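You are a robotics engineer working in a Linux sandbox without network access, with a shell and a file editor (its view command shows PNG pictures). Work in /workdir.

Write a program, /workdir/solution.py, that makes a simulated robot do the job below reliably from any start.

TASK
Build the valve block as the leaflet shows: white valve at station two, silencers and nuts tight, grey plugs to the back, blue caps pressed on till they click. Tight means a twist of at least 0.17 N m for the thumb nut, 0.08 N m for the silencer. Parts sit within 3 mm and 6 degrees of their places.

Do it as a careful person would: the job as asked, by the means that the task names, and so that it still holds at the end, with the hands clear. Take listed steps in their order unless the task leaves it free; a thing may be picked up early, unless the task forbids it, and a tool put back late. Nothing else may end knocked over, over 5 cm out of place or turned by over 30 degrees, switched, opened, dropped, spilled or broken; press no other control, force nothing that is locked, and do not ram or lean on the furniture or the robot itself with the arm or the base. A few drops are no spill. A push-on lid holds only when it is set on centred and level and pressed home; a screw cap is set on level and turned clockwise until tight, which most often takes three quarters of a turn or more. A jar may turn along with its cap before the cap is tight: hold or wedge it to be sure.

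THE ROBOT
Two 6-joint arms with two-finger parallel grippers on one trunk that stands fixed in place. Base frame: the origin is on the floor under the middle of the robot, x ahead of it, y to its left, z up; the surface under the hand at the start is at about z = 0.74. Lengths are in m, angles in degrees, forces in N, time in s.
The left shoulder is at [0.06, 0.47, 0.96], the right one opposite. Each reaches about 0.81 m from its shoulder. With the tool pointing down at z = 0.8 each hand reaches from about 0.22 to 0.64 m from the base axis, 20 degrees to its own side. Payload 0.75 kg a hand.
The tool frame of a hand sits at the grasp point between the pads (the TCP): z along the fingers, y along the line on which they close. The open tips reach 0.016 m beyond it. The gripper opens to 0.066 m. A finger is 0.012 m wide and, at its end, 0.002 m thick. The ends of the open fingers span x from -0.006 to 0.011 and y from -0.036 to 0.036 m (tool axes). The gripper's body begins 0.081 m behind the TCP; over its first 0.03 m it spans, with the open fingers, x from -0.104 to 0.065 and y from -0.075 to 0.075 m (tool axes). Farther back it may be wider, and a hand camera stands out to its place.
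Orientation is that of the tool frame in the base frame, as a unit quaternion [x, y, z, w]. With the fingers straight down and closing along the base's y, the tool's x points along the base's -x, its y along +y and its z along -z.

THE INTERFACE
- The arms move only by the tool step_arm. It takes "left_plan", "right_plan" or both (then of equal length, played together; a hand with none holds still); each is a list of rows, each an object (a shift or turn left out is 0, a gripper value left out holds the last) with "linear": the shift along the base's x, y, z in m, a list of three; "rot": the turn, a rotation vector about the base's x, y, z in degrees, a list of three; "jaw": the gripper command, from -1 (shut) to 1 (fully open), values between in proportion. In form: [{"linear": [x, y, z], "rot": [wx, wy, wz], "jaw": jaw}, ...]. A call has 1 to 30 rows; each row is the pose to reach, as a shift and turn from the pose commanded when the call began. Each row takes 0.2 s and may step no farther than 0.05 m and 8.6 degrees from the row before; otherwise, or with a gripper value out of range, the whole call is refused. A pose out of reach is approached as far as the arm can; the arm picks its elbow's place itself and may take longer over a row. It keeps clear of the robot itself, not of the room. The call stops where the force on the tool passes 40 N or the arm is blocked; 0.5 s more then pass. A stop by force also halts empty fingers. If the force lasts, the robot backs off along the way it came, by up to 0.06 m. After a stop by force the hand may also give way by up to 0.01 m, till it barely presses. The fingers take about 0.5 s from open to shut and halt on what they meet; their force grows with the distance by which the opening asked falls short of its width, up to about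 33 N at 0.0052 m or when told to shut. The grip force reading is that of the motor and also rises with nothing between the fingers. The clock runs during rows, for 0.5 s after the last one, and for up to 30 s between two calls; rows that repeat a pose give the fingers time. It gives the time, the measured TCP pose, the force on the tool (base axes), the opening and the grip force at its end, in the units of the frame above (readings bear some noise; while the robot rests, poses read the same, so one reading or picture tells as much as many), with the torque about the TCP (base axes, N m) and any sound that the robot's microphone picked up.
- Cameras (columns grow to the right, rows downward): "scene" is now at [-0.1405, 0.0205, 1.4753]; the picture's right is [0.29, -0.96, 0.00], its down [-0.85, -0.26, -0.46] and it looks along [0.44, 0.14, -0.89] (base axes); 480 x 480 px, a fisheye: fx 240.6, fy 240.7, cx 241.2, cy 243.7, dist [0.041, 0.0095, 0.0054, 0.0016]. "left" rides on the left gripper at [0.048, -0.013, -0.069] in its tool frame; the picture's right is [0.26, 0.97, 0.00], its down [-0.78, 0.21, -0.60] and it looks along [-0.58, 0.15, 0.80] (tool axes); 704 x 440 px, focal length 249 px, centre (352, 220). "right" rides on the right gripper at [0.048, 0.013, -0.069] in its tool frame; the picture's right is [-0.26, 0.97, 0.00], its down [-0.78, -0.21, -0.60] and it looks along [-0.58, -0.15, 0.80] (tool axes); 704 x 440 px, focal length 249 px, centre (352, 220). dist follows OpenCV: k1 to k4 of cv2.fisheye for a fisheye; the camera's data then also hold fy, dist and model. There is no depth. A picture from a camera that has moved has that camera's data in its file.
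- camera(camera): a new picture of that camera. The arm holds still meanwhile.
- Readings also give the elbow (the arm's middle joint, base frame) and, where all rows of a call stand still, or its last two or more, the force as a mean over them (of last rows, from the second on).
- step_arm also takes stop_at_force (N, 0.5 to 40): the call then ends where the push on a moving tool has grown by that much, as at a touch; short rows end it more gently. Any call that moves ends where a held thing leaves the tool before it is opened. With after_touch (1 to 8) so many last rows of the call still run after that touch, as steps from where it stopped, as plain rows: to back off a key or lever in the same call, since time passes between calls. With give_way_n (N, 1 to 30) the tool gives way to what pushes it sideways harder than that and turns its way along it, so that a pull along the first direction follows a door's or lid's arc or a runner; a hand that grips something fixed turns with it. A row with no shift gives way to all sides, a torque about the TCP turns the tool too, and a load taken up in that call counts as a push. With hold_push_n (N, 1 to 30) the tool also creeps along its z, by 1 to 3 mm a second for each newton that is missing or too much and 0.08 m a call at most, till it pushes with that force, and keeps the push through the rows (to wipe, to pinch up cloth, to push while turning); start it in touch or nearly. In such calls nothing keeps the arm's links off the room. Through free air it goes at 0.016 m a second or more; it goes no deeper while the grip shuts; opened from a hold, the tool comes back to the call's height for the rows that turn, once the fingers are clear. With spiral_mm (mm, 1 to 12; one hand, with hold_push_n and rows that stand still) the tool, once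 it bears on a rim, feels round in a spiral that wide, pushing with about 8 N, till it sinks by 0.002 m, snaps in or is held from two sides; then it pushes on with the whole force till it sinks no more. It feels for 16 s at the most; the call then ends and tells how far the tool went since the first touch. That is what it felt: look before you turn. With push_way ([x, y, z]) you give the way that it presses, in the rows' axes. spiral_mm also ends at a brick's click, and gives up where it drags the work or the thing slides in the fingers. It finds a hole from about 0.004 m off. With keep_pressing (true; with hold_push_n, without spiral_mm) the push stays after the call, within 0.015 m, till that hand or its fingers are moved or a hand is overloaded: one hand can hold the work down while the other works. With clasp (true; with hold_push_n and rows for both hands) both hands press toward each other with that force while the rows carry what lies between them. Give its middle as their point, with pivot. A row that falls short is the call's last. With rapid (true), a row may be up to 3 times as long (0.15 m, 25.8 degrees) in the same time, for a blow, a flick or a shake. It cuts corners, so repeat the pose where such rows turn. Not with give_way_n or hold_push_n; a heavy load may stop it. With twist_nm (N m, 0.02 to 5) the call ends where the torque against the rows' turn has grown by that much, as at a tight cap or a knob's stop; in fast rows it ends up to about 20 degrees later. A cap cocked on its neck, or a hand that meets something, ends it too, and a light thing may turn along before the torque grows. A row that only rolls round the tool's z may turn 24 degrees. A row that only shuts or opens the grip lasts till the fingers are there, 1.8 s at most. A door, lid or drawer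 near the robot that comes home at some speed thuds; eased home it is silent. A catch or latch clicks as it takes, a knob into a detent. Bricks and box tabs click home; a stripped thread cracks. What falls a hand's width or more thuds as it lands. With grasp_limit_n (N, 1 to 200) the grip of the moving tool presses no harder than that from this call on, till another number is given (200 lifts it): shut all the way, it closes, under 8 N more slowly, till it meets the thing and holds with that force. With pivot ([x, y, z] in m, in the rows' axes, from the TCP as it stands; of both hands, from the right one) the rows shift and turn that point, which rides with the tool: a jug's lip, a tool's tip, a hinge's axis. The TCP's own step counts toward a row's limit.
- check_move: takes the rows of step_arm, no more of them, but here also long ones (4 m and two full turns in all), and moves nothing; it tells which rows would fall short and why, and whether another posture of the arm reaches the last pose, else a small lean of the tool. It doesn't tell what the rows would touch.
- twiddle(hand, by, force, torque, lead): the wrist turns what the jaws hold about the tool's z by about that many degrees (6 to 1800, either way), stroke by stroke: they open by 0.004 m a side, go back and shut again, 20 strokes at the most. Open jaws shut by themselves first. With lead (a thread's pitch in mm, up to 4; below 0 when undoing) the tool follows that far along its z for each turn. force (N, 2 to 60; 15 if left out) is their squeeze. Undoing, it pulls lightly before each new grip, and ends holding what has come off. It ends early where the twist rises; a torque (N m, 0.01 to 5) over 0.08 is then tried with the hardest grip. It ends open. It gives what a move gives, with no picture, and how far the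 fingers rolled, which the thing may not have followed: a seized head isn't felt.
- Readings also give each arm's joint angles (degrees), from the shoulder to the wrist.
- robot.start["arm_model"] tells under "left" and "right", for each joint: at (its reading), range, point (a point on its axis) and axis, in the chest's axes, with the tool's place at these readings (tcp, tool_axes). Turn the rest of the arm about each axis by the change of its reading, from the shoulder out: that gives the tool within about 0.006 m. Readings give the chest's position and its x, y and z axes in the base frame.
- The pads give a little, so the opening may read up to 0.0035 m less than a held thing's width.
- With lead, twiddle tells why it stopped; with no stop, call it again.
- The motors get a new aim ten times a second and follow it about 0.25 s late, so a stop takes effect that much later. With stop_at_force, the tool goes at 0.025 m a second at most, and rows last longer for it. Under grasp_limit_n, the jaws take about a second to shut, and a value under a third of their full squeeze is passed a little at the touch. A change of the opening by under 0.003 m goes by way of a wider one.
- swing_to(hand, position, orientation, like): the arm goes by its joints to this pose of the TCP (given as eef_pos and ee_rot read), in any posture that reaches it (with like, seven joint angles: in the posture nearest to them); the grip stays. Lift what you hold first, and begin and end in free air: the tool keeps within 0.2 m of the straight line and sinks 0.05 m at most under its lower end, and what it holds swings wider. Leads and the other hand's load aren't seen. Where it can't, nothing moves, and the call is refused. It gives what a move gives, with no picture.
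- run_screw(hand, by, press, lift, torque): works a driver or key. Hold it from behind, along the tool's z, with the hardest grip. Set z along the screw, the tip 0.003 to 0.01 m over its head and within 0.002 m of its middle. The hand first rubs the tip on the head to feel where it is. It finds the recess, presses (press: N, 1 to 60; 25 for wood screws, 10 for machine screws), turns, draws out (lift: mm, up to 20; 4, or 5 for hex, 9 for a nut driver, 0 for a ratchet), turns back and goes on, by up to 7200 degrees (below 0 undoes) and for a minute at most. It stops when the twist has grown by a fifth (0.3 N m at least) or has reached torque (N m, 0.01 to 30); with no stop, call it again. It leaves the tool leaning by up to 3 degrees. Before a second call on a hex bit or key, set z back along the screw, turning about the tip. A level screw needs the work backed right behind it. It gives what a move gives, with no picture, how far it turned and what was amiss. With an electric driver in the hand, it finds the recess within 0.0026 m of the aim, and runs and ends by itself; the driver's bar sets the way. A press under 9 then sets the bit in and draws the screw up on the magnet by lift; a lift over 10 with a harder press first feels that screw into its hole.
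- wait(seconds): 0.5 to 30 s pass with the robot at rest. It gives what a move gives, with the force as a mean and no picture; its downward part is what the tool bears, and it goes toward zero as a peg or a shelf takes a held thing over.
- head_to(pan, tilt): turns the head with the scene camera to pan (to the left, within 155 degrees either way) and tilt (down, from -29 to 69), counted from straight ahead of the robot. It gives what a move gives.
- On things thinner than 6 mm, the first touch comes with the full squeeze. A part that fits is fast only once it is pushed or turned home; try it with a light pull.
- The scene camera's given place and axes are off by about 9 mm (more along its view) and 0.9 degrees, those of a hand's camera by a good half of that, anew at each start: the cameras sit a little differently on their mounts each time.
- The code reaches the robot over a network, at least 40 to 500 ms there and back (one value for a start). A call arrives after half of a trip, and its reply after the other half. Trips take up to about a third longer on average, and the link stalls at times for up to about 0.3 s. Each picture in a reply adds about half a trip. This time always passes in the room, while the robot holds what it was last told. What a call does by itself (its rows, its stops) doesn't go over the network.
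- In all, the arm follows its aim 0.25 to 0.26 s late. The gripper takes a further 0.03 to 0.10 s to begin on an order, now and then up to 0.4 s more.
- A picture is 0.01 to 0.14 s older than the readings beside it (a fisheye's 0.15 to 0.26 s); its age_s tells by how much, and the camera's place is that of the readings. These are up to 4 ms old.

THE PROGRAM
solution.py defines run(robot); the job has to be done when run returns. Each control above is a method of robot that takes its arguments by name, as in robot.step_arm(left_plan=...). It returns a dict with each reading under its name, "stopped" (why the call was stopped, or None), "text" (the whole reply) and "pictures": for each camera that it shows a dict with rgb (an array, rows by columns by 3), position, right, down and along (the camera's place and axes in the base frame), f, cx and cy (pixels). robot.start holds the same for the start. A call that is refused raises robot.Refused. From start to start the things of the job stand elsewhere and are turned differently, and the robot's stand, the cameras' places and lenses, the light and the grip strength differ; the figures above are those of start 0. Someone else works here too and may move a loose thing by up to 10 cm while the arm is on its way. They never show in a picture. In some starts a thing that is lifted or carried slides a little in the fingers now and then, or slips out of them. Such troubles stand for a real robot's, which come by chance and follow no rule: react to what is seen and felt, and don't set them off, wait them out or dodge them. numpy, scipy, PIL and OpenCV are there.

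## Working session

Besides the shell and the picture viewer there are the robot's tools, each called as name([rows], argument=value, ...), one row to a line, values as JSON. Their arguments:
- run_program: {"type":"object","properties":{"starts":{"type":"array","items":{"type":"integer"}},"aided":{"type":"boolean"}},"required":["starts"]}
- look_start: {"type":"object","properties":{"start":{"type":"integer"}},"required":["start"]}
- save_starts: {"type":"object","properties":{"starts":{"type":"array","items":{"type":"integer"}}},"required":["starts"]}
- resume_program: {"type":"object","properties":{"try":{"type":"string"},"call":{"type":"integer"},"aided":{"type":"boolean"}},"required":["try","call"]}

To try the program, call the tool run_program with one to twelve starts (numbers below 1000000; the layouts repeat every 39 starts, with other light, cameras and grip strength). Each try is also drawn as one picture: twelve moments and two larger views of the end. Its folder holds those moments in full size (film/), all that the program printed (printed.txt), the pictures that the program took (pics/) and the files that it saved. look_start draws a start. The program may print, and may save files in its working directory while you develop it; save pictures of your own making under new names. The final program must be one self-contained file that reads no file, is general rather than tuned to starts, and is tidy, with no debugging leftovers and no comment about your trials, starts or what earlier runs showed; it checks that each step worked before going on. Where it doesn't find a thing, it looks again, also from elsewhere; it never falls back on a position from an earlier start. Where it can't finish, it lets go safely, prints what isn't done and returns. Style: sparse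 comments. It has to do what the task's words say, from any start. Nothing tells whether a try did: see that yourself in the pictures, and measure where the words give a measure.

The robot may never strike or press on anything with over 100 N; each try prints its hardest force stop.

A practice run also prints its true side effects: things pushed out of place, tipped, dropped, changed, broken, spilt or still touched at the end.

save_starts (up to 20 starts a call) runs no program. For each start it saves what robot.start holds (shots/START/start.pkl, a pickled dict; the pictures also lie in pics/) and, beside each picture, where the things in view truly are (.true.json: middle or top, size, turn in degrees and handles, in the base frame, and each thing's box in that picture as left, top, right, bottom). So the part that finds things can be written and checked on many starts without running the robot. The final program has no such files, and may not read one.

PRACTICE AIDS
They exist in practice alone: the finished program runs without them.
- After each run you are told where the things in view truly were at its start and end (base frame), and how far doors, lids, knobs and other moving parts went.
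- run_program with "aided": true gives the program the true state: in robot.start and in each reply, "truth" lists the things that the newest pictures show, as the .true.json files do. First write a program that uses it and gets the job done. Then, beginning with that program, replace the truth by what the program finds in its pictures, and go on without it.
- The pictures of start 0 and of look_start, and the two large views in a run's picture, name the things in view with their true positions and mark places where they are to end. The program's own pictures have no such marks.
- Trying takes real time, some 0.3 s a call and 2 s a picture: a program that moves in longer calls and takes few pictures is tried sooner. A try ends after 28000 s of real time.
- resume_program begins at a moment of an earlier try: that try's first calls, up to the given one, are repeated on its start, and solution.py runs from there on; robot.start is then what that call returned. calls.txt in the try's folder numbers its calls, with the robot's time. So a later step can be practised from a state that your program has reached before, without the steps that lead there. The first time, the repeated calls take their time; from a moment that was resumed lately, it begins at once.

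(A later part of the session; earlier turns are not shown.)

```bash
cd /workdir && cat src/g_arm.py src/h_plan.py
```

```text
# ---------------------------------------------------------------- calibration

def gravity(hand, q):
    """The arm's own weight as a torque on each joint (N m)."""
    T, points, axes = chain(hand, q)
    centres = (points[1] + points[2]) / 2, (points[2] + points[3]) / 2, 0.55 * points[4] + 0.45 * T[:3, 3]
    levers = sum((c - points) * (np.arange(6) <= last)[:, None] for c, last in zip(centres, (1, 2, 4)))
    return 0.00785 * (levers[:, 0] * axes[:, 1] - levers[:, 1] * axes[:, 0])


class Belief:
    """A Kalman filter over both arms' errors and the manifold's place on the table."""
    # Joint offsets, sag, shift and tilt of the stand, shift and turn of the camera.
    ARM = [0.9, 0.5, 0.4, 2, 3.5, 2.5] + [0.05, 0.1, 0.15, 0.15] + [6, 6, 6, 0.3, 0.3] + [0.25] * 3 + [0.12] * 3

    def __init__(self):
        self.x, self.cov = np.zeros(45), spread(*self.ARM, *self.ARM, 0, 0, 0)

    def errors(self, hand, x=None):
        return (self.x if x is None else x)[21 * HANDS.index(hand):][:21]

    def tool(self, hand, q, load, x=None):
        e = self.errors(hand, x)
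        return pose(e[10:13], (*e[13:15], 0)) @ forward(hand, q + e[:6] + np.r_[0, e[6:10], 0] * load)

    def lens(self, hand, x=None):
        e = self.errors(hand, x)
        return pose(e[15:18], e[18:])

    def rough_joints(self, hand, T):
        e = self.errors(hand)
        return backward(hand, inv(pose(e[10:13], (*e[13:15], 0))) @ T) - e[:6]

    def joints(self, hand, T):
        q = self.rough_joints(hand, T)
        return q - np.r_[0, self.errors(hand)[6:10], 0] * gravity(hand, q)

    def manifold(self, x=None):
        x = self.x if x is None else x
        return pose((x[42], x[43], TABLE), (0, 0, x[44]))

    def put_manifold(self, T, shift, turn):
        self.x[42:] = T[0, 3], T[1, 3], yaw_of(T)
        self.doubt_manifold(shift, turn)

    def doubt_manifold(self, shift, turn):
        self.cov[42:, 42:] += spread(shift, shift, turn)

    def slopes(self, view, hand, x):
        here, A = inv(view(x)), np.zeros((6, 45))
        for k in np.r_[21 * HANDS.index(hand) + np.arange(21), 42:45]:
            A[:, k] = twist_of(here @ view(x + 0.01 * np.eye(45)[k])) / 0.01
        return A

    def update(self, view, hand, fit, floor):
        """view(x) is the manifold's pose in a picture for the state x; fit is where it was found."""
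        x, prior = self.x, view(self.x)
        A = self.slopes(view, hand, x)
        noise = np.linalg.inv(fit.information + 1e-6 * np.eye(6))
        pull = noise @ np.linalg.solve(A @ self.cov @ A.T + floor, twist_of(inv(prior) @ fit.T))
        for _ in range(4):
            gain = self.cov @ A.T @ np.linalg.inv(A @ self.cov @ A.T + floor + noise)
            x, last = self.x + gain @ (twist_of(inv(view(x)) @ fit.T) + pull + A @ (x - self.x)), x
            if abs(x - last).max() < 0.3:
                break
            A = self.slopes(view, hand, x)
        keep = np.eye(45) - gain @ A
        self.x, self.cov = x, keep @ self.cov @ keep.T + gain @ (floor + noise) @ gain.T


# ---------------------------------------------------------------- arms

JOINT_SIGNS = {"left": np.array([-1, 1, 1, -1, 1, -1]), "right": np.ones(6)}
SAG = np.array([0, 0.195, 0.09, 0.6, 0.6, 0])
FRICTION = np.array([0.13, 0.75, 0.45, 0.15, 0.28, 0.25])
# Each joint comes to a low pose from the same side, so that its friction always acts alike.
RUN_IN = np.array([0.6, 2.0, 1.4, -1.2, -3.0, 1.5])
OPEN = 66.0
PAD = np.array([3.1, 0, 14.0])


def rows_between(hand, a, b, shift=45.0):
    """How many rows it takes to go straight from one set of joint angles to another."""
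    n = 1
    while True:
        Ts = [forward(hand, q) for q in np.linspace(a, b, n + 1)]
        worst = max(max(norm(t[:3]) / shift, norm(t[3:]) / 8.2) for t in (twist_of(inv(s) @ T) for s, T in zip(Ts, Ts[1:])))
        if worst <= 1:
            return n
        n = int(np.ceil(n * worst))


def play(plans, **options):
    """Runs rows of joint aims, a list for each arm. Returns why they were stopped, or None."""
    for first in range(0, len(next(iter(plans.values()))), 30):
        parts = {arm: aims[first:first + 30] for arm, aims in plans.items()}
        reply = next(iter(plans)).robot.step_arm(**{arm.hand + "_plan": arm.rows(aims) for arm, aims in parts.items()}, **options)
        for arm, aims in parts.items():
            arm.note(reply)
            arm.aim = arm.resting_aim() if reply["stopped"] else arm.aims_for([arm.q])[0] if arm.fell_short else aims[-1]
        if reply["stopped"]:
            return reply["stopped"]
    return None


class Arm:
    def __init__(self, robot, hand, belief):
        self.robot, self.hand, self.belief = robot, hand, belief
        self.snapped = False
        self.note(robot.start)
        self.aim, self.way = self.q, np.zeros(6)
        self.held, self.grip, self.source = None, None, None
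        data = robot.start["pictures"][hand]
        side = 1 if hand == "left" else -1
        self.given_mount = camera_pose({"position": (0.048, -0.0128 * side, -0.0694), "right": (0.2567 * side, 0.9665, 0),
                                        "down": (-0.7747, 0.2058 * side, -0.5978), "along": (-0.5778, 0.1535 * side, 0.8016)})
        self.mount = find_mount(data["rgb"], self.given_mount, self.width)

    def fused(self, q, T, turn_weight):
        weights = np.r_[1, 1, 1, [turn_weight] * 3]
        here = forward(self.hand, q)
        J = weights[:, None] * self.slopes(q)
        miss = weights * np.r_[(T - here)[:3, 3], turn_of(T @ inv(here))]
        return q + np.linalg.solve(J.T @ J + 4 * np.eye(6), J.T @ miss)

    def note(self, reply):
        read = {key[len(self.hand) + 1:]: np.array(value) for key, value in reply.items() if key.startswith(self.hand)}
        q = read["joint angles"][[0, 1, 3, 4, 5, 6]] * JOINT_SIGNS[self.hand]
        self.q = self.fused(q, pose(1000 * read["eef_pos"]), 0)
        self.width = 1000 * float(read["gripper_width"])
        self.snapped = "pop" not in reply["text"] and (self.snapped or "snap" in reply["text"])
        self.fell_short = f"{self.hand} hand out of reach" in reply["text"]
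        self.force, self.torque = read["contact_force"], read["ft_torque"]

    def slopes(self, q, point=(0, 0, 0)):
        """Shift (mm) and turn (degrees) of a point of the tool for a degree of each joint."""
        T, points, axes = chain(self.hand, q)
        return np.c_[np.radians(np.cross(axes, apply(T, point) - points)), axes].T

    def tool(self, q=None):
        q = self.q if q is None else q
        return self.belief.tool(self.hand, q, gravity(self.hand, q))

    def joints(self, T):
        return self.belief.joints(self.hand, T)

    def strain(self, T):
        return strain(self.belief.rough_joints(self.hand, T))

    def rows(self, aims):
        start = forward(self.hand, self.aim)
        return [{"linear": ((T - start)[:3, 3] / 1000).tolist(), "rot": turn_of(T @ inv(start)).tolist()}
                for T in (forward(self.hand, q) for q in aims)]

    def resting_aim(self):
        return self.q - SAG * gravity(self.hand, self.q)

    def command(self, aims, shift=45.0, **options):
        rows = [self.aim]
        for aim in aims:
            rows += list(np.linspace(rows[-1], aim, rows_between(self.hand, rows[-1], aim, shift) + 1)[1:])
        return play({self: rows[1:]}, **options)

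    def aims_for(self, path):
        """What to command so that the joints follow the path despite their sag and friction."""
        aims, last = [], self.q
        for q in path:
            load = gravity(self.hand, q)
            self.way, last = np.clip(self.way + (q - last) / 0.15, -1, 1), q
            aims.append(q - SAG * load + self.way * (FRICTION + [0, 0.058 * load[1], 0, 0, 0, 0]))
        return aims

    def move(self, path, **options):
        return self.command(self.aims_for(path), **options)

    def run_in(self, T, path=(), **options):
        """Goes along the path and on to T, and reckons the command, which drifts, from where it ends."""
        stopped = self.move([*path, *(self.joints(T) - k * RUN_IN for k in (1, 1, 0.5, 0.15, 0, 0))], **options)
        if not stopped:
            self.aim = self.aims_for([self.q])[0]
        return stopped

    def ease(self, push=0.0):
        """Aims the arm so that it stays where it is and bears down with so many newtons."""
        self.way = np.zeros(6)
        torques = -push * np.degrees(self.slopes(self.q, PAD)[2]) / 1000
        return self.command([self.resting_aim() + SAG * torques] * 2)

    def raised(self, q, height):
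        """The joint angles with the tool at least that high, drawn in where the reach ends."""
        T = self.tool(q)
        if T[2, 3] >= height:
            return q
        T[2, 3] = height
        inward = pose(unit((SHOULDER[self.hand] - apply(T, (0, 0, -HAND))) * [1, 1, 0]))
        while (up := self.joints(T))[2] < min(JOINT_LOW[2], q[2] - 2):
            T = inward @ T
        return np.r_[up[:5], q[5] + wrap(up[5] - q[5])]

    def lift(self, by):
        heights = self.tool()[2, 3] + np.r_[np.arange(4, by, 12), by, by]
        return self.move([self.raised(self.q, z) for z in heights])

    def roll(self, to, step=23.0, **options):
        angles = np.linspace(self.aim[5], to, 2 + int(abs(to - self.aim[5]) / step))[1:]
        return play({self: [np.r_[self.aim[:5], a] for a in angles]}, **options)

    def jaws(self, width):
        row = {"jaw": float(np.clip(2 * width / OPEN - 1, -1, 1))}
        self.note(self.robot.step_arm(**{self.hand + "_plan": [row]}))

    def miss(self, T, point):
        here = self.tool()
        return np.r_[apply(T, point) - apply(here, point), turn_of(T @ inv(here))]

    def edge_to(self, T, point, **options):
        """A small step toward T in which no joint but the last turns back against its friction."""
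        weights = np.array([1, 1, 0.5, 0.5, 0.5, 1])
        A = np.vstack([weights[:, None] * self.slopes(self.q, point) * np.sign(RUN_IN), 0.1 * np.eye(6)])
        miss = self.miss(T, point)
        wanted = miss - np.clip(0.5 * miss, -0.5, 0.5)
        step = lsq_linear(A, np.r_[weights * wanted, np.zeros(6)], ([0, 0, 0, 0, 0, -np.inf], np.inf), method="bvls").x
        return self.command([self.aim + np.sign(RUN_IN) * step] * 2, **options)

    def home_in(self, T, point, tolerance):
        """Comes down till a point of the tool is just over its place in T, anew if it strays."""
        miss = self.miss(T, point)
        for attempt in range(5):
            if attempt or norm(miss[:2]) > 3 or norm(miss[3:]) > 1.5 or not 8 < -miss[2] < 22:
                if self.run_in(tr(z=14) @ T):
                    raise Trouble("the hand met something")
            for _ in range(12):
                miss = self.miss(T, point)
                if -miss[2] < 4 + 5 * self.fell_short and norm(miss[:2]) < tolerance * (1 + attempt / 3):
                    return
                if -miss[2] < 1 + 8 * self.fell_short:
                    break
                if self.edge_to(tr(z=max(2, -0.6 * miss[2] - 1)) @ T, point):
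                    raise Trouble("the hand met something")

    def sink(self, T, point, beyond=2):
        """Goes down toward T in short steps till something bears the tool."""
        lag, height = 0, -self.miss(T, point)[2]
        while lag < 4 and height > -beyond:
            step, before = np.clip(height + 1, 3, 6), height
            self.edge_to(tr(z=height - step - 0.5) @ T, point)
            height = -self.miss(T, point)[2]
            lag = max(0, lag + step - (before - height) - 0.5)

    def look(self):
        data = self.robot.camera(camera=self.hand)["pictures"][self.hand]
        self.q = self.fused(self.q, camera_pose(data) @ inv(self.given_mount), 3)
        picture = Picture(data["rgb"], self.camera(), self, self.q)
        picture.cover(fingers(round(self.width)), self.tool())
        return picture

    def camera(self, q=None):
        return self.tool(q) @ self.mount @ self.belief.lens(self.hand)


# ---------------------------------------------------------------- planning

Grip = collections.namedtuple("Grip", "T width cost")
Move = collections.namedtuple("Move", "thing arm grip place seat")
HANDLING = 14.0


@functools.lru_cache(None)
def hand_points(width):
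    """Points on the fingers, and sparser ones on the camera and the gripper's body."""
    tips = [(x, side * (width / 2 + y), 16 - d) for side in (-1, 1) for d in range(0, 57, 4)
            for x in np.linspace(-1.7 - 0.364 * d, 8 + 0.21 * d, 4 + d // 8) for y in np.linspace(0.1 * d, 2.4 + 0.433 * d, 2 + d // 20)]
    body = [(x, side * (width / 2 + y), -50) for side in (-1, 1) for x in range(-30, 27, 8) for y in (6, 13, 20, 28)]
    body += list(itertools.product((40, 50, 60), range(-25, 26, 10), [-60]))
    body += list(itertools.product(range(-30, 31, 10), range(-75, 76, 10), [-81]))
    body += list(itertools.product(range(-104, -30, 10), range(-25, 26, 10), [-81]))
    return np.array(tips), np.array(body, float)


class Relief:
    """A height map of what stands on the table, widened by several margins."""
    CELL, CORNER, MARGINS = 2.0, np.array([60.0, -900.0]), (2, 4, 6, 10, 14)

    def __init__(self, things, solids=()):
        heights = np.full((900, 520), TABLE, np.float32)
        solids = [*solids, *(apply(thing.T, corners) for thing in things for corners in thing.shape.corners)]
        for P in sorted(solids, key=lambda P: P[:, 2].max()):
            cells = (16 * (P[:, :2] - self.CORNER) / self.CELL).astype(np.int32)
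            cv2.fillConvexPoly(heights, cv2.convexHull(cells), P[:, 2].max(), shift=4)
        self.maps = [cv2.dilate(heights, cv2.getStructuringElement(cv2.MORPH_ELLIPSE, (m + 1, m + 1))) for m in self.MARGINS]

    def cells(self, points):
        cells = np.clip((points[..., :2] - self.CORNER) / self.CELL + 0.5, 0, (519, 899)).astype(int)
        return cells[..., 1], cells[..., 0]

    def over(self, points, level):
        """How far the lowest of the points is over the relief."""
        return (points[..., 2] - self.maps[level][self.cells(points)]).min(-1)

    def room(self, points):
        """How far each point is from the nearest thing, seen from above."""
        return self.CELL * cv2.distanceTransform(np.uint8(self.maps[0] == TABLE), cv2.DIST_L2, 5)[self.cells(points)]

    def crowding(self, tools, width):
        """For each tool pose, a cost that grows as the hand's room shrinks."""
        tips, body = (P @ tools[:, :3, :3].swapaxes(1, 2) + tools[:, None, :3, 3] for P in hand_points(round(width)))
        costs = np.full(len(tools), np.inf)
        for level, cost in ((2, 0), (1, 3), (0, 12)):
            left = np.flatnonzero(costs > cost)
            costs[left[(self.over(tips[left], level) > -2.5) & (self.over(body[left], level + 2) > 3 + 4 * level)]] = cost
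        return costs


def viewpoint(arm, relief, target, distance, turn=0, lean=0):
    """A tool pose, as near to the asked one as the arm allows, whose camera shows the target."""
    toward = target - SHOULDER[arm.hand]
    yaw = np.degrees(np.arctan2(toward[1], toward[0]))
    options = lattice(turn * np.array([1, 0.7, 0.4, 0]), range(0, 55, 6), distance + np.array([0, 30, 60, 100, 150]))
    tools = np.array([rz(yaw + a) @ DOWN @ ry(-b) for a, b, _ in options])
    tools[:, :3, 3] = [target - apply(T @ arm.mount, d * unit([0, -0.3, 1])) for T, d in zip(tools, options[:, 2])]
    costs = arm.strain(tools) + relief.crowding(tr(z=-30) @ tools, OPEN) + norm((options - [turn, lean, distance]) / [8, 5, 15], axis=1)
    return tools[costs.argmin()] if costs.min() < np.inf else None


def pinches(frame, yaws, width, cost, pad=PAD):
    return [Grip(frame @ rz(yaw) @ DOWN @ ry(lean) @ tr(*-pad), width, cost) for yaw in yaws for lean in np.arange(-180, 180, 7.5)]


@functools.lru_cache(None)
def grips_for(kind):
    turns, pad = np.arange(0, 360, 180 if KINDS[kind].period else 30), PAD * [kind not in TWISTS, 1, 1]
    return [grip for frame, width, cost in PINCHES[kind] for grip in pinches(frame, turns, width, cost, pad)]


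def grip_costs(arms, grips, T, relief=None, play=0, lean=58):
    """For each arm and grip, the cost of holding a part at T and of opening the jaws by play there."""
    tools, widths, costs = (np.array(column) for column in zip(*grips))
    tools = T @ tools
    leans = np.degrees(np.arccos(np.clip(-tools[:, 2, 2], -1, 1)))
    table = np.full((len(arms), len(grips)), np.inf)
    for width in np.unique(widths):
        k = np.flatnonzero((widths == width) & (leans < lean) & (abs(tools[:, 2, 1]) < 0.2))
        table[:, k] = [np.maximum(arm.strain(tools[k]), arm.strain(tr(z=40) @ tools[k])) for arm in arms]
        k = k[np.isfinite(table[:, k]).any(0)]
        table[:, k] += costs[k] + (leans[k] / 10) ** 2 + (relief.crowding(tools[k], min(OPEN, width + play)) if relief else 0)
    return table


def seat_costs(arms, kind, manifold, seat, relief=None):
    """The poses in which a part fills its seat, and the costs of the grips in each."""
    seats = [seat @ rz(a) for a in range(0, 360, KINDS[kind].period or 30)]
    return seats, np.array([grip_costs(arms, grips_for(kind), tr(z=3) @ manifold @ T, relief, 6, 1 if kind in TWISTS else 40) for T in seats])
```

```bash
cd /workdir && cat src/i_bench.py src/k_run.py
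```

```text
# ---------------------------------------------------------------- the bench

PARK = {"left": tr(300, 620, 1000) @ DOWN, "right": tr(300, -620, 1000) @ DOWN}
FIT_FLOOR = spread(0.25, 0.25, 0.25, 0.08, 0.08, 0.08)
# Views on an arm's own side of the manifold: x, y from the manifold, distance, turn and lean.
TABLE_VIEWS = [(x, y, 280, 0, 0) for x, y in ((300, 60), (300, 330), (470, 300), (610, 360), (660, 130))]


class Bench:
    """What is known of the things on the table, and how the arms move among them and look at them."""

    def __init__(self, robot):
        self.robot, self.belief = robot, Belief()
        self.arms = [Arm(robot, hand, self.belief) for hand in HANDS]
        self.manifold = Thing("manifold", np.eye(4))
        self.things, self.table_points, self.last_loss = [self.manifold], None, None

    def others(self, *without):
        return [t for t in self.things if t not in without]

    def loose(self, kind=None):
        return [t for t in self.things if t.seat is None and t.kind in PINCHES and kind in (None, t.kind)]

    def mounted(self):
        return [t for t in self.things if t.seat is not None]

    def place_assembly(self):
        self.manifold.T = self.belief.manifold()
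        for thing in self.mounted():
            thing.T = self.manifold.T @ thing.seat

    def assembly(self):
        shape = Shape().join(self.manifold.shape, np.eye(4))
        for thing in self.mounted():
            shape.join(thing.shape, thing.seat)
        return shape

    def route(self, arm, goal):
        """Joint angles that lead over everything on the table to the goal."""
        relief = Relief(self.others(arm.held))
        points = np.vstack(hand_points(round(arm.width)))
        if arm.held:
            points = np.vstack([points, apply(arm.grip, arm.held.shape.edges[:, :3])])
        line = np.linspace(arm.q, goal, 2 * rows_between(arm.hand, arm.q, goal, 30) + 1)
        tools = [arm.tool(q) for q in line]
        height = max(T[2, 3] - relief.over(apply(T, points), 4) for T in tools) + 25
        path = [arm.raised(q, height) for q in line[::2]]
        up = [arm.raised(arm.q, z) for z in np.arange(tools[0][2, 3] + 12, height - 8, 25)]
        down = [arm.raised(goal, z) for z in np.arange(tools[-1][2, 3], height - 8, 25)]
        return up + path[:len(up) > 0] + path + path[-1:] * (len(down) > 0) + down[::-1]

    def travel(self, arm, T):
        for other in self.arms:
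            if other is not arm:
                self.park(other)
        if arm.run_in(T, self.route(arm, arm.joints(T) - RUN_IN)):
            raise Trouble("the arm was stopped on its way")

    def park(self, arm):
        if norm((arm.tool() - PARK[arm.hand])[:3, 3]) > 70 and arm.move(self.route(arm, arm.joints(PARK[arm.hand]))):
            raise Trouble("the arm was stopped on its way")

    def view(self, target, distance=260, turn=0, lean=0, arm=None):
        """Takes a picture of a point, with the nearer arm unless one is given."""
        arm = arm or min(self.arms, key=lambda a: norm(target - SHOULDER[a.hand]))
        T = viewpoint(arm, Relief(self.others(arm.held)), target, distance, turn, lean)
        if T is not None:
            self.travel(arm, T)
            if not arm.held and arm.width < OPEN - 3:
                arm.jaws(OPEN)
        return arm.look()

    def tour(self, views):
        for arm, side in zip(self.arms, (1, -1)):
            for x, y, distance, turn, lean in views:
                yield self.view(np.array([x, self.manifold.T[1, 3] + side * y, TABLE + 15]), distance, side * turn, lean, arm)

    def see_manifold(self, picture, reach=4):
        """Finds the manifold in a picture and learns from it. Returns whether it was found."""
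        belief, arm, q, assumed = self.belief, picture.arm, picture.q, picture.camera
        shape, others = self.assembly(), [t for t in self.things if t is arm.held and t.seat is None]
        load = gravity(arm.hand, q)

        def view(x):
            return assumed @ inv(belief.tool(arm.hand, q, load, x) @ arm.mount @ belief.lens(arm.hand, x)) @ belief.manifold(x)

        A, T = belief.slopes(view, arm.hand, belief.x), view(belief.x)
        cov = A @ belief.cov @ A.T + FIT_FLOOR
        fit = picture.fit(shape, T, cov, (4, 3, 2, 2), others)
        wide = cov + spread(reach, reach, 0, 0, 0, reach / 2)
        shift, turns = np.sqrt(max(wide[0, 0], wide[1, 1])), min(15, round(np.sqrt(wide[5, 5]) / 1.5))
        radii = (10, 8, 6, 4, 3, 2, 2, 2) if shift > 8 else (6, 4, 3, 2, 2, 2)
        starts = picture.search(shape, T, 2.7 * shift, 3, 3 * np.arange(-turns, turns + 1), others)
        moved = max((picture.fit(shape, T, wide, radii, others, start) for start in starts + [T]), key=lambda f: f.quality)
        if max(fit.quality, moved.quality) < (0.48 if shift > 8 else 0.4) or moved.seen < 30 + 3 * reach:
            return False
        if moved.quality > fit.quality + 0.04:
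            belief.doubt_manifold(reach, reach / 2)
            fit = moved
        belief.update(view, arm.hand, fit, FIT_FLOOR)
        self.place_assembly()
        picture.camera = arm.camera(q)
        return True

    def follow(self, picture):
        """Finds the manifold again after work that may have nudged it."""
        self.belief.doubt_manifold(0.7, 0.3)
        return self.see_manifold(picture)

    def find_manifold(self, arm=None):
        for turn in (0, 50, -50):
            picture = self.view(self.manifold.T[:3, 3], 280, turn, arm=arm)
            if self.see_manifold(picture) or self.see_manifold(picture, 40):
                return
        raise Trouble("the manifold wasn't found")

    def face_manifold(self, pictures):
        """Tells the manifold's front from its back by where the dark ports show."""
        ports, brighter = np.c_[PORTS, [DECK] * 2], 0
        for picture in pictures:
            here, there = (picture.pixels(apply(self.manifold.T @ rz(a), ports)) for a in (0, 180))
            both = picture.free(here) & picture.free(there[::-1])
            brighter += (sample(picture.image, here) - sample(picture.image, there[::-1]))[both].sum()
        if brighter > 0:
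            self.belief.put_manifold(self.manifold.T @ rz(180), 0, 0)
            self.place_assembly()

    def overview(self):
        """Parks both arms and finds the manifold and the leaflet with the scene camera."""
        lines = {arm: (arm.q, arm.joints(PARK[arm.hand])) for arm in self.arms}
        rows = max(rows_between(arm.hand, *line) for arm, line in lines.items()) + 1
        play({arm: list(np.linspace(*line, rows + 1)[1:]) for arm, line in lines.items()})
        for pan, tilt in ((0, 50), (20, 60), (-20, 40)):
            self.robot.head_to(pan=pan, tilt=tilt)
            (T, score), leaflet = find_in_scene(self.robot.camera(camera="scene")["pictures"]["scene"])
            if score > 0.7:
                self.belief.put_manifold(T, 14, 2)
                self.place_assembly()
                return Thing("leaflet", *leaflet)
        raise Trouble("the manifold wasn't found")

    def survey(self):
        leaflet = self.overview()
        self.things.append(leaflet)
        behind, pictures = inv(self.manifold.T) @ leaflet.T, []
        wrist_views = [(self.manifold.T[0, 3], *v) for v in ((0, 280, 0, 0), (90, 230, -60, 0), (100, 210, 70, 0), (30, 230, 0, 35))]
        for picture in self.tour(wrist_views + TABLE_VIEWS):
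            pictures.append(picture)
            if self.see_manifold(picture) and len(pictures) == 1:
                self.face_manifold(pictures)
        leaflet.T = self.manifold.T @ rz(180 * (yaw_of(self.manifold.T) > 0)) @ behind
        for picture in pictures:
            picture.camera = picture.arm.camera(picture.q)
        self.face_manifold(pictures)
        self.gather(pictures, KINDS)
        self.find_missing()
        hull = ConvexHull([t.middle()[:2] for t in self.things]).equations
        grid = lattice(range(270, 700, 10), range(-500, 501, 10), [TABLE])
        self.table_points = grid[(grid[:, :2] @ hull[:, :2].T + hull[:, 2] < 10).all(1)]

    def lacking(self, kind):
        return COUNTS[kind] - sum(t.kind == kind for t in self.things)

    def gather(self, pictures, kinds):
        """Takes the best sightings for the things that aren't known yet."""
        for kind in kinds:
            found = [thing for picture in pictures for thing in sightings(picture, kind, self.things)]
            for thing in sorted(found, key=SCORE, reverse=True):
                apart = all(norm(thing.middle() - t.middle()) > 16 for t in self.things)
                if self.lacking(kind) and apart and thing.score > 0.4:
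                    self.things.append(thing)

    def forget(self, thing):
        self.things.remove(thing)
        self.last_loss = np.r_[thing.middle()[:2], TABLE]

    def find_missing(self):
        """Looks for lost parts, first where the last one went missing and then all over the table."""
        near = () if self.last_loss is None else ((260, 0), (260, 80), (260, -80), (340, 0))
        wide = [(x + dx, y + dy, 240, turn, 0) for dx, dy, turn in ((70, -70, -30), (0, 130, 30), (100, 50, 0)) for x, y, *_ in TABLE_VIEWS]
        pictures = itertools.chain((self.view(self.last_loss, *how) for how in near), self.tour(wide))
        while missing := [kind for kind in KINDS if kind in PINCHES and self.lacking(kind)]:
            picture = next(pictures, None)
            if picture is None:
                raise Trouble(f"a {missing[0]} wasn't found")
            self.gather([picture], missing)

    def locate(self, picture, thing):
        """Finds a loose thing anew from close by. Returns whether it lies as it was thought to."""
        others, middle = self.others(thing), thing.middle()
        ray = (middle - picture.camera[:3, 3]) / (middle[2] - picture.camera[2, 3])
        yaws = (-6, -3, 0, 3, 6) if KINDS[thing.kind].period or tilt_of(thing.T) > 45 else [0]
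        starts = [picture.search(thing.shape, pose(z * ray) @ thing.T, 12, 1.5, yaws, others, 1) for z in (-5, 0, 5)]
        best = best_match(picture, thing.kind, sum(starts, []), spread(3, 3, 4, 1, 1, 5), others, (5, 4, 3, 2, 2, 2))
        nearby = [t for t in sightings(picture, thing.kind, others) if norm(t.middle() - middle) < 40 and t.score > best.score + 0.06]
        best = max([best] + nearby, key=SCORE)
        if best.score < 0.28:
            self.forget(thing)
            raise Trouble(f"the {thing.kind} isn't where it was")
        change = inv(thing.T) @ best.T
        if not KINDS[thing.kind].period and tilt_of(change) < 45:
            change = change @ rz(-yaw_of(change))
        thing.T = thing.T @ change
        return norm(thing.middle() - middle) < 16 and norm(turn_of(change)) < 12

    def see_held(self, picture):
        """Measures how the held part sits in the fingers."""
        arm = picture.arm
        thing, pads = arm.held, arm.tool() @ tr(*PAD)
        T = arm.tool() @ arm.grip
        cov = about(inv(T) @ pads, spread(2, 0.7, 2, 1.5, 4, 1.5))
        slides = [pads @ pose((x, 0, z), (0, a, 0)) @ inv(pads) @ T for x, z, a in lattice((0, -4, 4), (0, -4, 4), (0, -10, 10))]
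        fits = [picture.fit(thing.shape, T, cov, (6, 4, 3, 2, 2, 2), start=start) for start in slides]
        fit = max(fits, key=lambda f: f.quality + 0.04 * (f is fits[0]))
        if fit.quality < 0.3:
            raise Trouble(f"the {thing.kind} doesn't sit right in the fingers")
        thing.T = fit.T
        arm.grip = inv(arm.tool()) @ fit.T

    def off_seat(self, picture, thing):
        """A mounted part's pose as seen from its seat, or None if it doesn't show there."""
        others = self.others(thing)
        starts = [thing.T @ tr(z=z) @ rz(a) for z, a in ((0, 0), (4, 0), (8, 0), (0, 10), (0, -10))]
        fits = [picture.fit(thing.shape, T, spread(1, 1, 1.5, 1.5, 1.5, 4), (4, 3, 2, 2), others) for T in starts]
        fit = max(fits, key=lambda f: f.quality + 0.08 * (f is fits[0]))
        if fit.quality < 0.3:
            return None
        off = inv(thing.T) @ fit.T
        return off if KINDS[thing.kind].period else off @ rz(-yaw_of(off))


def run(robot):
    job = Job(robot)
    try:
        job.build()
    except (Trouble, robot.Refused) as trouble:
        left = ", ".join(kind for kind, _ in STEPS[len(job.mounted()):]) or "the last check"
        print(f"Stopped: {trouble}. Not done: {left}.")
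    job.finish()
```

```bash
cd /workdir && cat src/j_job.py
```

```text
# ---------------------------------------------------------------- the job

PROBES = ((0, 0), (0, 0), (1.5, 0), (-1.5, 0), (0, 1.2), (0, -1.2))


class Job(Bench):
    def places(self, kind, rests, relief):
        """Poses in which a part could be set down on free parts of the table."""
        points, spots = self.table_points, []
        room = relief.room(points) - min(SHAPES[kind].radius, 30)
        far = np.max([norm(points - SHOULDER[hand], axis=1) for hand in HANDS], axis=0)
        for k in np.argsort(far - 4 * np.minimum(room, 45)):
            if len(spots) < 8 and room[k] > 16 and all(norm(points[k] - spot) > 70 for spot in spots):
                spots.append(points[k])
        poses = [tr(*spot) @ rz(a) @ rest for spot in spots for a in range(0, 360, 30) for rest in rests]
        return [T for T in poses if relief.over(apply(T, SHAPES[kind].edges[:, :3]) * [1, 1, 0], 4) == -TABLE]

    def next_move(self, things, seat, lane=()):
        """The first move on the cheapest way to bring one of the things to the seat, or out of the lane."""
        kind, arms = things[0].kind, self.arms
        grips, relief = grips_for(kind), Relief(self.things)
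        picks = np.array([grip_costs(arms, grips, t.T, Relief(self.others(t)), 12) for t in things])
        seats, ends = seat_costs(arms, kind, self.manifold.T, seat, relief)
        goals = [(None, T) for T in seats]
        if lane or (picks.min(0) + ends.min(0)).min() > HANDLING:
            rests = KINDS[kind].rests if max(tilt_of(t.T) for t in things) > 45 else KINDS[kind].rests[:1]
            places = self.places(kind, rests, Relief(self.things, lane))
            rise = tr(z=11 * (kind == "seal"))
            stops = np.array([grip_costs(arms, grips, rise @ T, relief, 12) for T in places]).reshape(-1, 2, len(grips))
            onward = direct = np.minimum(ends.min(0), 100) if lane else ends.min(0)
            for _ in range(3):
                through = stops + HANDLING + (stops + onward).min((1, 2), keepdims=True)
                onward = np.minimum(direct, through.min(0, initial=np.inf))
            ends = np.vstack([ends + (np.inf if lane else 0), through])
            goals += [(T, None) for T in places]
        costs = picks[:, None] + ends
        if costs.min() == np.inf:
            raise Trouble(f"there is no way to handle the {kind}")
        thing, goal, arm, grip = np.unravel_index(costs.argmin(), costs.shape)
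        return Move(things[thing], arms[arm], grips[grip], *goals[goal])

    def pick(self, arm, thing, grip):
        """Returns False, with the hand empty, if the thing turns out to lie otherwise."""
        relief, T = Relief(self.others(thing)), thing.T @ grip.T
        views = np.array([tr(z=up) @ T @ tr(z=-back) for up, back in ((10, 50), (30, 50), (60, 50), (50, 20), (40, 0))])
        self.travel(arm, views[np.argmin(np.isinf(arm.strain(views) + relief.crowding(tr(z=-10) @ views, OPEN)))])
        arm.jaws(OPEN)
        if not self.locate(arm.look(), thing):
            return False
        openings = [min(OPEN, grip.width + play) for play in (24, 18, 12)]
        arm.jaws(min(openings, key=lambda width: relief.crowding((thing.T @ grip.T)[None], width)[0]))
        for _ in range(3):
            arm.home_in(tr(z=-2) @ thing.T @ grip.T, PAD, 1.3)
            fit = arm.look().fit(thing.shape, thing.T, spread(2, 2, 2, 1, 1, 1), (8, 6, 4, 3, 2, 2))
            if fit.quality < 0.35:
                arm.lift(40)
                return False
            thing.T = fit.T
            if norm(arm.miss(thing.T @ grip.T, PAD)[:3] / (1, 1, 1.5 + 2 * arm.fell_short)) < 2.2:
                break
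        arm.jaws(0)
        if abs(arm.width + 1 - grip.width) > 3.5:
            arm.jaws(openings[-1])
            arm.lift(40)
            return False
        pads = tr(*PAD)
        off = twist_of(inv(arm.tool() @ pads) @ thing.T @ grip.T @ pads) * [1, 0, 1, 0.5, 1, 0]
        arm.held, arm.grip, arm.source = thing, pads @ pose(off[:3], off[3:]) @ inv(grip.T @ pads), thing.T
        if arm.lift(40) or arm.width < 5:
            raise Trouble(f"the {thing.kind} wasn't lifted")
        return True

    def let_go(self, arm, play):
        arm.ease()
        arm.held.T = arm.tool() @ arm.grip
        arm.jaws(arm.width + play)
        arm.held = None
        arm.lift(55)

    def put(self, arm, place):
        def lowest():
            T = place @ inv(arm.grip)
            return tr(z=max(0, TABLE - apply(T, hand_points(round(arm.width))[0])[:, 2].min())) @ T

        self.travel(arm, tr(z=22) @ lowest())
        with contextlib.suppress(Trouble):
            self.see_held(arm.look())
        point = apply(arm.grip, arm.held.shape.middle)
        arm.home_in(tr(z=6) @ lowest(), point, 4)
        arm.sink(pose(arm.miss(lowest(), point)[:3] * [-1, -1, 0]) @ lowest(), point, 8)
        self.let_go(arm, 13)

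    def set_down(self, arm):
        relief, grip = Relief(self.others(arm.held)), Grip(inv(arm.grip), arm.width, 0)
        places = self.places(arm.held.kind, KINDS[arm.held.kind].rests, relief)
        costs = [grip_costs([arm], [grip], T, relief, 12)[0, 0] + tilt_of(T) for T in places]
        back = 0 if arm.held.kind in ("seal", "bar") else 1e3
        self.put(arm, [arm.source, *places][np.argmin([back, *costs])])

    def aim_at_seat(self, arm, seat):
        """Looks at the held part and the manifold. Returns the tool's pose with the part on its seat."""
        picture = arm.look()
        self.see_held(picture)
        if not self.follow(picture):
            raise Trouble("the manifold isn't where it was")
        T = self.manifold.T @ seat
        if not KINDS[arm.held.kind].period:
            T = T @ rz(yaw_of(inv(T) @ arm.tool() @ arm.grip))
        return T @ inv(arm.grip)

    def bar_error(self, arm):
        """Lying on the studs, the bar has a known height; that tells how far its distant end was misjudged."""
        eye = arm.camera()[:3, 3]
        end = max(apply(arm.tool() @ arm.grip, [(x, 0, 10) for x, _ in STUDS]), key=lambda p: norm(p - eye))
        return (end - eye) / (end - eye)[2] * np.clip(end[2] - (TABLE + 100.6), -4, 4)

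    def insert(self, arm, seat):
        """Brings the held part onto its pins, stud or port."""
        kind = arm.held.kind
        lead_in, on = ENTRIES[kind]
        goal, error = self.manifold.T @ seat @ inv(arm.grip), 0
        for probe in PROBES:
            if kind in TWISTS:
                goal = goal @ rz(-160 - arm.joints(goal)[5])
            self.travel(arm, tr(z=lead_in + 16) @ goal)
            goal = self.aim_at_seat(arm, seat)
            if kind in TWISTS and (norm(arm.grip[:2, 3]) > 4 or tilt_of(DOWN @ arm.grip) > 7):
                raise Trouble(f"the {kind} sits askew in the fingers")
            aim = pose((goal[:3, :2] @ probe + error) * [1, 1, 0]) @ goal
            arm.home_in(tr(z=lead_in) @ aim, arm.grip[:3, 3], 0.9)
            arm.sink(aim, arm.grip[:3, 3])
            miss = arm.miss(self.aim_at_seat(arm, seat), arm.grip[:3, 3])
            if -miss[2] < on and norm(miss[:2]) < 2 + arm.held.shape.radius / 20 and self.make_fast(arm):
                return
            error = self.bar_error(arm) if kind == "bar" else 0
            arm.lift(lead_in + 10)
        raise Trouble(f"the {kind} doesn't go on")

    def make_fast(self, arm):
        """Presses a cap till it clicks, or starts a thread and tries it with a light pull."""
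        if arm.held.kind == "cap":
            for push in (20, 26, 32):
                if arm.snapped:
                    break
                arm.ease(push)
            return arm.snapped
        if arm.held.kind in TWISTS:
            arm.ease(6)
            arm.roll(165, twist_nm=0.08)
            height = arm.tool()[2, 3]
            arm.lift(6)
            return arm.tool()[2, 3] < height + 3
        return True

    def tighten(self, arm, thing):
        """Turns a started thread stroke by stroke till it takes the twist that is asked."""
        frame, width, _ = PINCHES[thing.kind][0]
        point, seated = PAD * UP, False
        arm.held = None
        for _ in range(16):
            arm.ease()
            arm.jaws(width + 6)
            arm.roll(-163)
            self.follow(arm.look())
            T = thing.T @ frame @ DOWN @ tr(*-point) @ tr(z=-1)
            T = T @ rz(-163 - arm.joints(T)[5])
            if norm(arm.miss(T, point)[:3] / (1, 1, 3)) > 1.3 or norm(arm.miss(T, point)[3:5]) > 1.5:
                arm.home_in(tr(z=-2) @ T, point, 0.8)
                arm.ease()
            arm.jaws(0)
            if abs(arm.width + 1 - width) > 3.5:
                break
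            stopped = arm.roll(-80, twist_nm=TWISTS[thing.kind]) if seated else arm.roll(165, twist_nm=0.07)
            if seated and stopped and "torque" in stopped:
                arm.held, arm.grip = thing, inv(arm.tool()) @ thing.T
                return
            seated = bool(stopped)
        thing.seat = None
        raise Trouble(f"the {thing.kind} doesn't come tight")

    def sits_well(self, picture, thing):
        off = self.off_seat(picture, thing)
        return off is not None and norm(off[:3, 3]) < 2.7 and norm(turn_of(off)) < 4.5

    def fit_part(self, arm, seat):
        thing = arm.held
        arm.snapped = False
        self.insert(arm, seat)
        thing.seat = seat
        self.place_assembly()
        if thing.kind in TWISTS:
            self.tighten(arm, thing)
        self.let_go(arm, 8)
        arm.jaws(OPEN)
        self.place_assembly()
        views = (self.view(thing.middle(), 170, turn, arm=arm) for turn in (0, 60, -60))
        if not any(self.follow(picture) and self.sits_well(picture, thing) for picture in itertools.chain([arm.look()], views)):
            thing.seat = None
            raise Trouble(f"the {thing.kind} doesn't sit right")

    def advance(self, kind, seat):
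        """Makes one move toward filling the seat. Returns whether it is filled."""
        move = self.next_move(self.loose(kind), seat)
        if not self.pick(move.arm, move.thing, move.grip):
            return False
        if move.seat is None:
            self.put(move.arm, move.place)
            return False
        self.fit_part(move.arm, move.seat)
        return True

    def lane(self, T):
        """The corners of the strip of table that the manifold sweeps on its way to T."""
        corners = lattice((-175, 175), (-75, 75), (0, 10))
        return np.vstack([apply(self.manifold.T, corners * [0.9, 0.6, 1]), apply(T, corners)])

    def in_lane(self, T, margin=0):
        planes = ConvexHull(self.lane(T)[:, :2]).equations
        return [t for t in self.others(self.manifold)
                if (apply(t.T, t.shape.edges[:, :3])[:, :2] @ planes[:, :2].T + planes[:, 2] < margin).all(1).any()]

    def best_site(self):
        """Where the manifold is best built up, counting the work of drawing it there."""
        picks = {kind: [grip_costs(self.arms, grips_for(kind), t.T) for t in sorted(self.loose(kind), key=lambda t: t.T[1, 3])]
                 for kind in PINCHES}

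        def work(T):
            way = norm((T - self.manifold.T)[:2, 3])
            if way and any(t.kind not in PINCHES for t in self.in_lane(T, -5)):
                return np.inf
            total = (way > 0) * (25 + way / 4 + HANDLING * len(self.in_lane(T)) + max(0, 440 - T[0, 3]))
            for kind in PINCHES:
                seats = sorted((seat for k, seat in STEPS if k == kind), key=lambda seat: (T @ seat)[1, 3])
                for pick, seat in zip(picks[kind], seats):
                    ends = seat_costs(self.arms, kind, T, seat)[1].min(0)
                    total += min((pick + ends).min() - min(pick.min(), 1e3), ends.min() + HANDLING + 6, 1e3)
            return total

        here = self.manifold.T
        square = np.clip(wrap(-90 - yaw_of(here), 180), -15, 15)
        sites = [tr(-pull, side * pull) @ here @ rz(square * min(1, pull / 60)) for pull, side in lattice(range(30, 200, 20), (-0.3, 0, 0.3))]
        return min([here] + sites, key=work)

    def drag(self, stud, by):
        """Draws one end of the manifold along by its post."""
        grips, T = pinches(tr(*stud, 52), range(0, 360, 15), 16, 0), self.manifold.T
        post = [c for c in self.manifold.shape.corners if norm(c[:, :2].mean(0) - stud) < 1]
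        relief = Relief(self.others(self.manifold), [apply(T, c) for c in self.manifold.shape.corners if not any(c is p for p in post)])
        along = abs(np.array([(T @ grip.T)[:3, 1] for grip in grips]) @ unit(by))
        costs = grip_costs(self.arms, grips, T, relief, 18) + grip_costs(self.arms, grips, pose(by) @ T) / 3 + 60 * (1 - along)
        if costs.min() == np.inf:
            raise Trouble("the manifold is out of reach")
        k, n = np.unravel_index(costs.argmin(), costs.shape)
        arm, grip = self.arms[k], grips[n]
        self.travel(arm, tr(z=55) @ T @ grip.T)
        arm.jaws(40)
        if not self.see_manifold(arm.look()):
            raise Trouble("the manifold isn't where it was")
        arm.home_in(tr(z=-2) @ self.manifold.T @ grip.T, PAD, 2)
        arm.jaws(0)
        arm.ease()
        start = arm.tool()
        arm.move([arm.joints(pose(s * (by + 14 * unit(by))) @ start) for s in np.r_[np.linspace(0.1, 1, 10), 1]])
        arm.ease()
        moved = self.manifold.T[:3, :3].T @ -arm.miss(start, PAD)[:3]
        arm.jaws(34)
        arm.lift(60)
        self.belief.put_manifold(self.manifold.T @ tr(moved[0], 0.63 * moved[1]) @ rz(0.23 * moved[1] * np.sign(stud[0])), 8, 3)
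        self.place_assembly()
        self.find_manifold(arm)

    def bring_manifold(self, site):
        """Clears the way or makes one pull toward the site. Returns whether the manifold is there."""
        ways = [apply(inv(self.manifold.T) @ site, (*stud, 0)) - (*stud, 0) for stud in STUDS]
        if max(abs(way[1]) for way in ways) < 12:
            return True
        if in_way := [t for t in self.in_lane(site) if t.kind in PINCHES]:
            seat = min((seat for kind, seat in STEPS if kind == in_way[0].kind), key=lambda s: norm((site @ s - in_way[0].T)[:2, 3]))
            move = self.next_move(in_way[:1], inv(self.manifold.T) @ site @ seat, [self.lane(site)])
            if self.pick(move.arm, move.thing, move.grip):
                self.put(move.arm, move.place)
            return False
        stud, (x, y, _) = max(zip(STUDS, ways), key=lambda pair: abs(pair[1][1]))
        y = np.clip(y * (0.8 if min(abs(way[1]) for way in ways) > 20 else 1), -65, 65)
        self.drag(stud, self.manifold.T[:3, :2] @ (np.clip(x, -0.5 * abs(y), 0.5 * abs(y)), y))
        return False

    def recover(self):
        """Empties the hands and takes stock again."""
        for arm in self.arms:
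            if arm.held and arm.width < 5:
                arm.held.T = arm.tool() @ arm.grip
                self.forget(arm.held)
                arm.held = None
            if arm.held:
                self.find_manifold(arm)
                self.set_down(arm)
            elif 5 < arm.width < 30:
                arm.jaws(arm.width + 8)
        self.find_manifold()
        self.find_missing()

    def persist(self, step, *arguments):
        """Repeats a step till it reports that it is through."""
        upset, troubles = False, 0
        for _ in range(30):
            try:
                if upset:
                    self.recover()
                upset = False
                if step(*arguments):
                    return
            except (Trouble, self.robot.Refused) as trouble:
                print(f"Trouble: {trouble}.")
                upset, troubles = True, troubles + 1
                if troubles > 6:
                    break
        raise Trouble("too many attempts have failed")

    def doubtful(self):
        """The mounted parts that no view of the finished block shows in their places."""
        left = self.mounted()
        for arm, turn in itertools.product(self.arms, (0, 70, -70)):
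            if left:
                picture = self.view(np.mean([t.middle() for t in left], axis=0), 190, turn, 15, arm)
                left = [t for t in left if not self.sits_well(picture, t)] if self.follow(picture) else left
        return left

    def build(self):
        self.survey()
        self.persist(self.bring_manifold, self.best_site())
        for kind, seat in STEPS:
            self.persist(self.advance, kind, seat)
        for thing in self.doubtful():
            print(f"Not sure that the {thing.kind} at {thing.seat[0, 3]:.0f} mm sits right.")

    def finish(self):
        """Empties the hands and takes them clear."""
        for arm in self.arms:
            with contextlib.suppress(Trouble, self.robot.Refused):
                if arm.held and arm.width > 5:
                    self.set_down(arm)
            with contextlib.suppress(Trouble, self.robot.Refused):
                if not arm.held:
                    arm.jaws(max(30, arm.width))
                self.park(arm)
```

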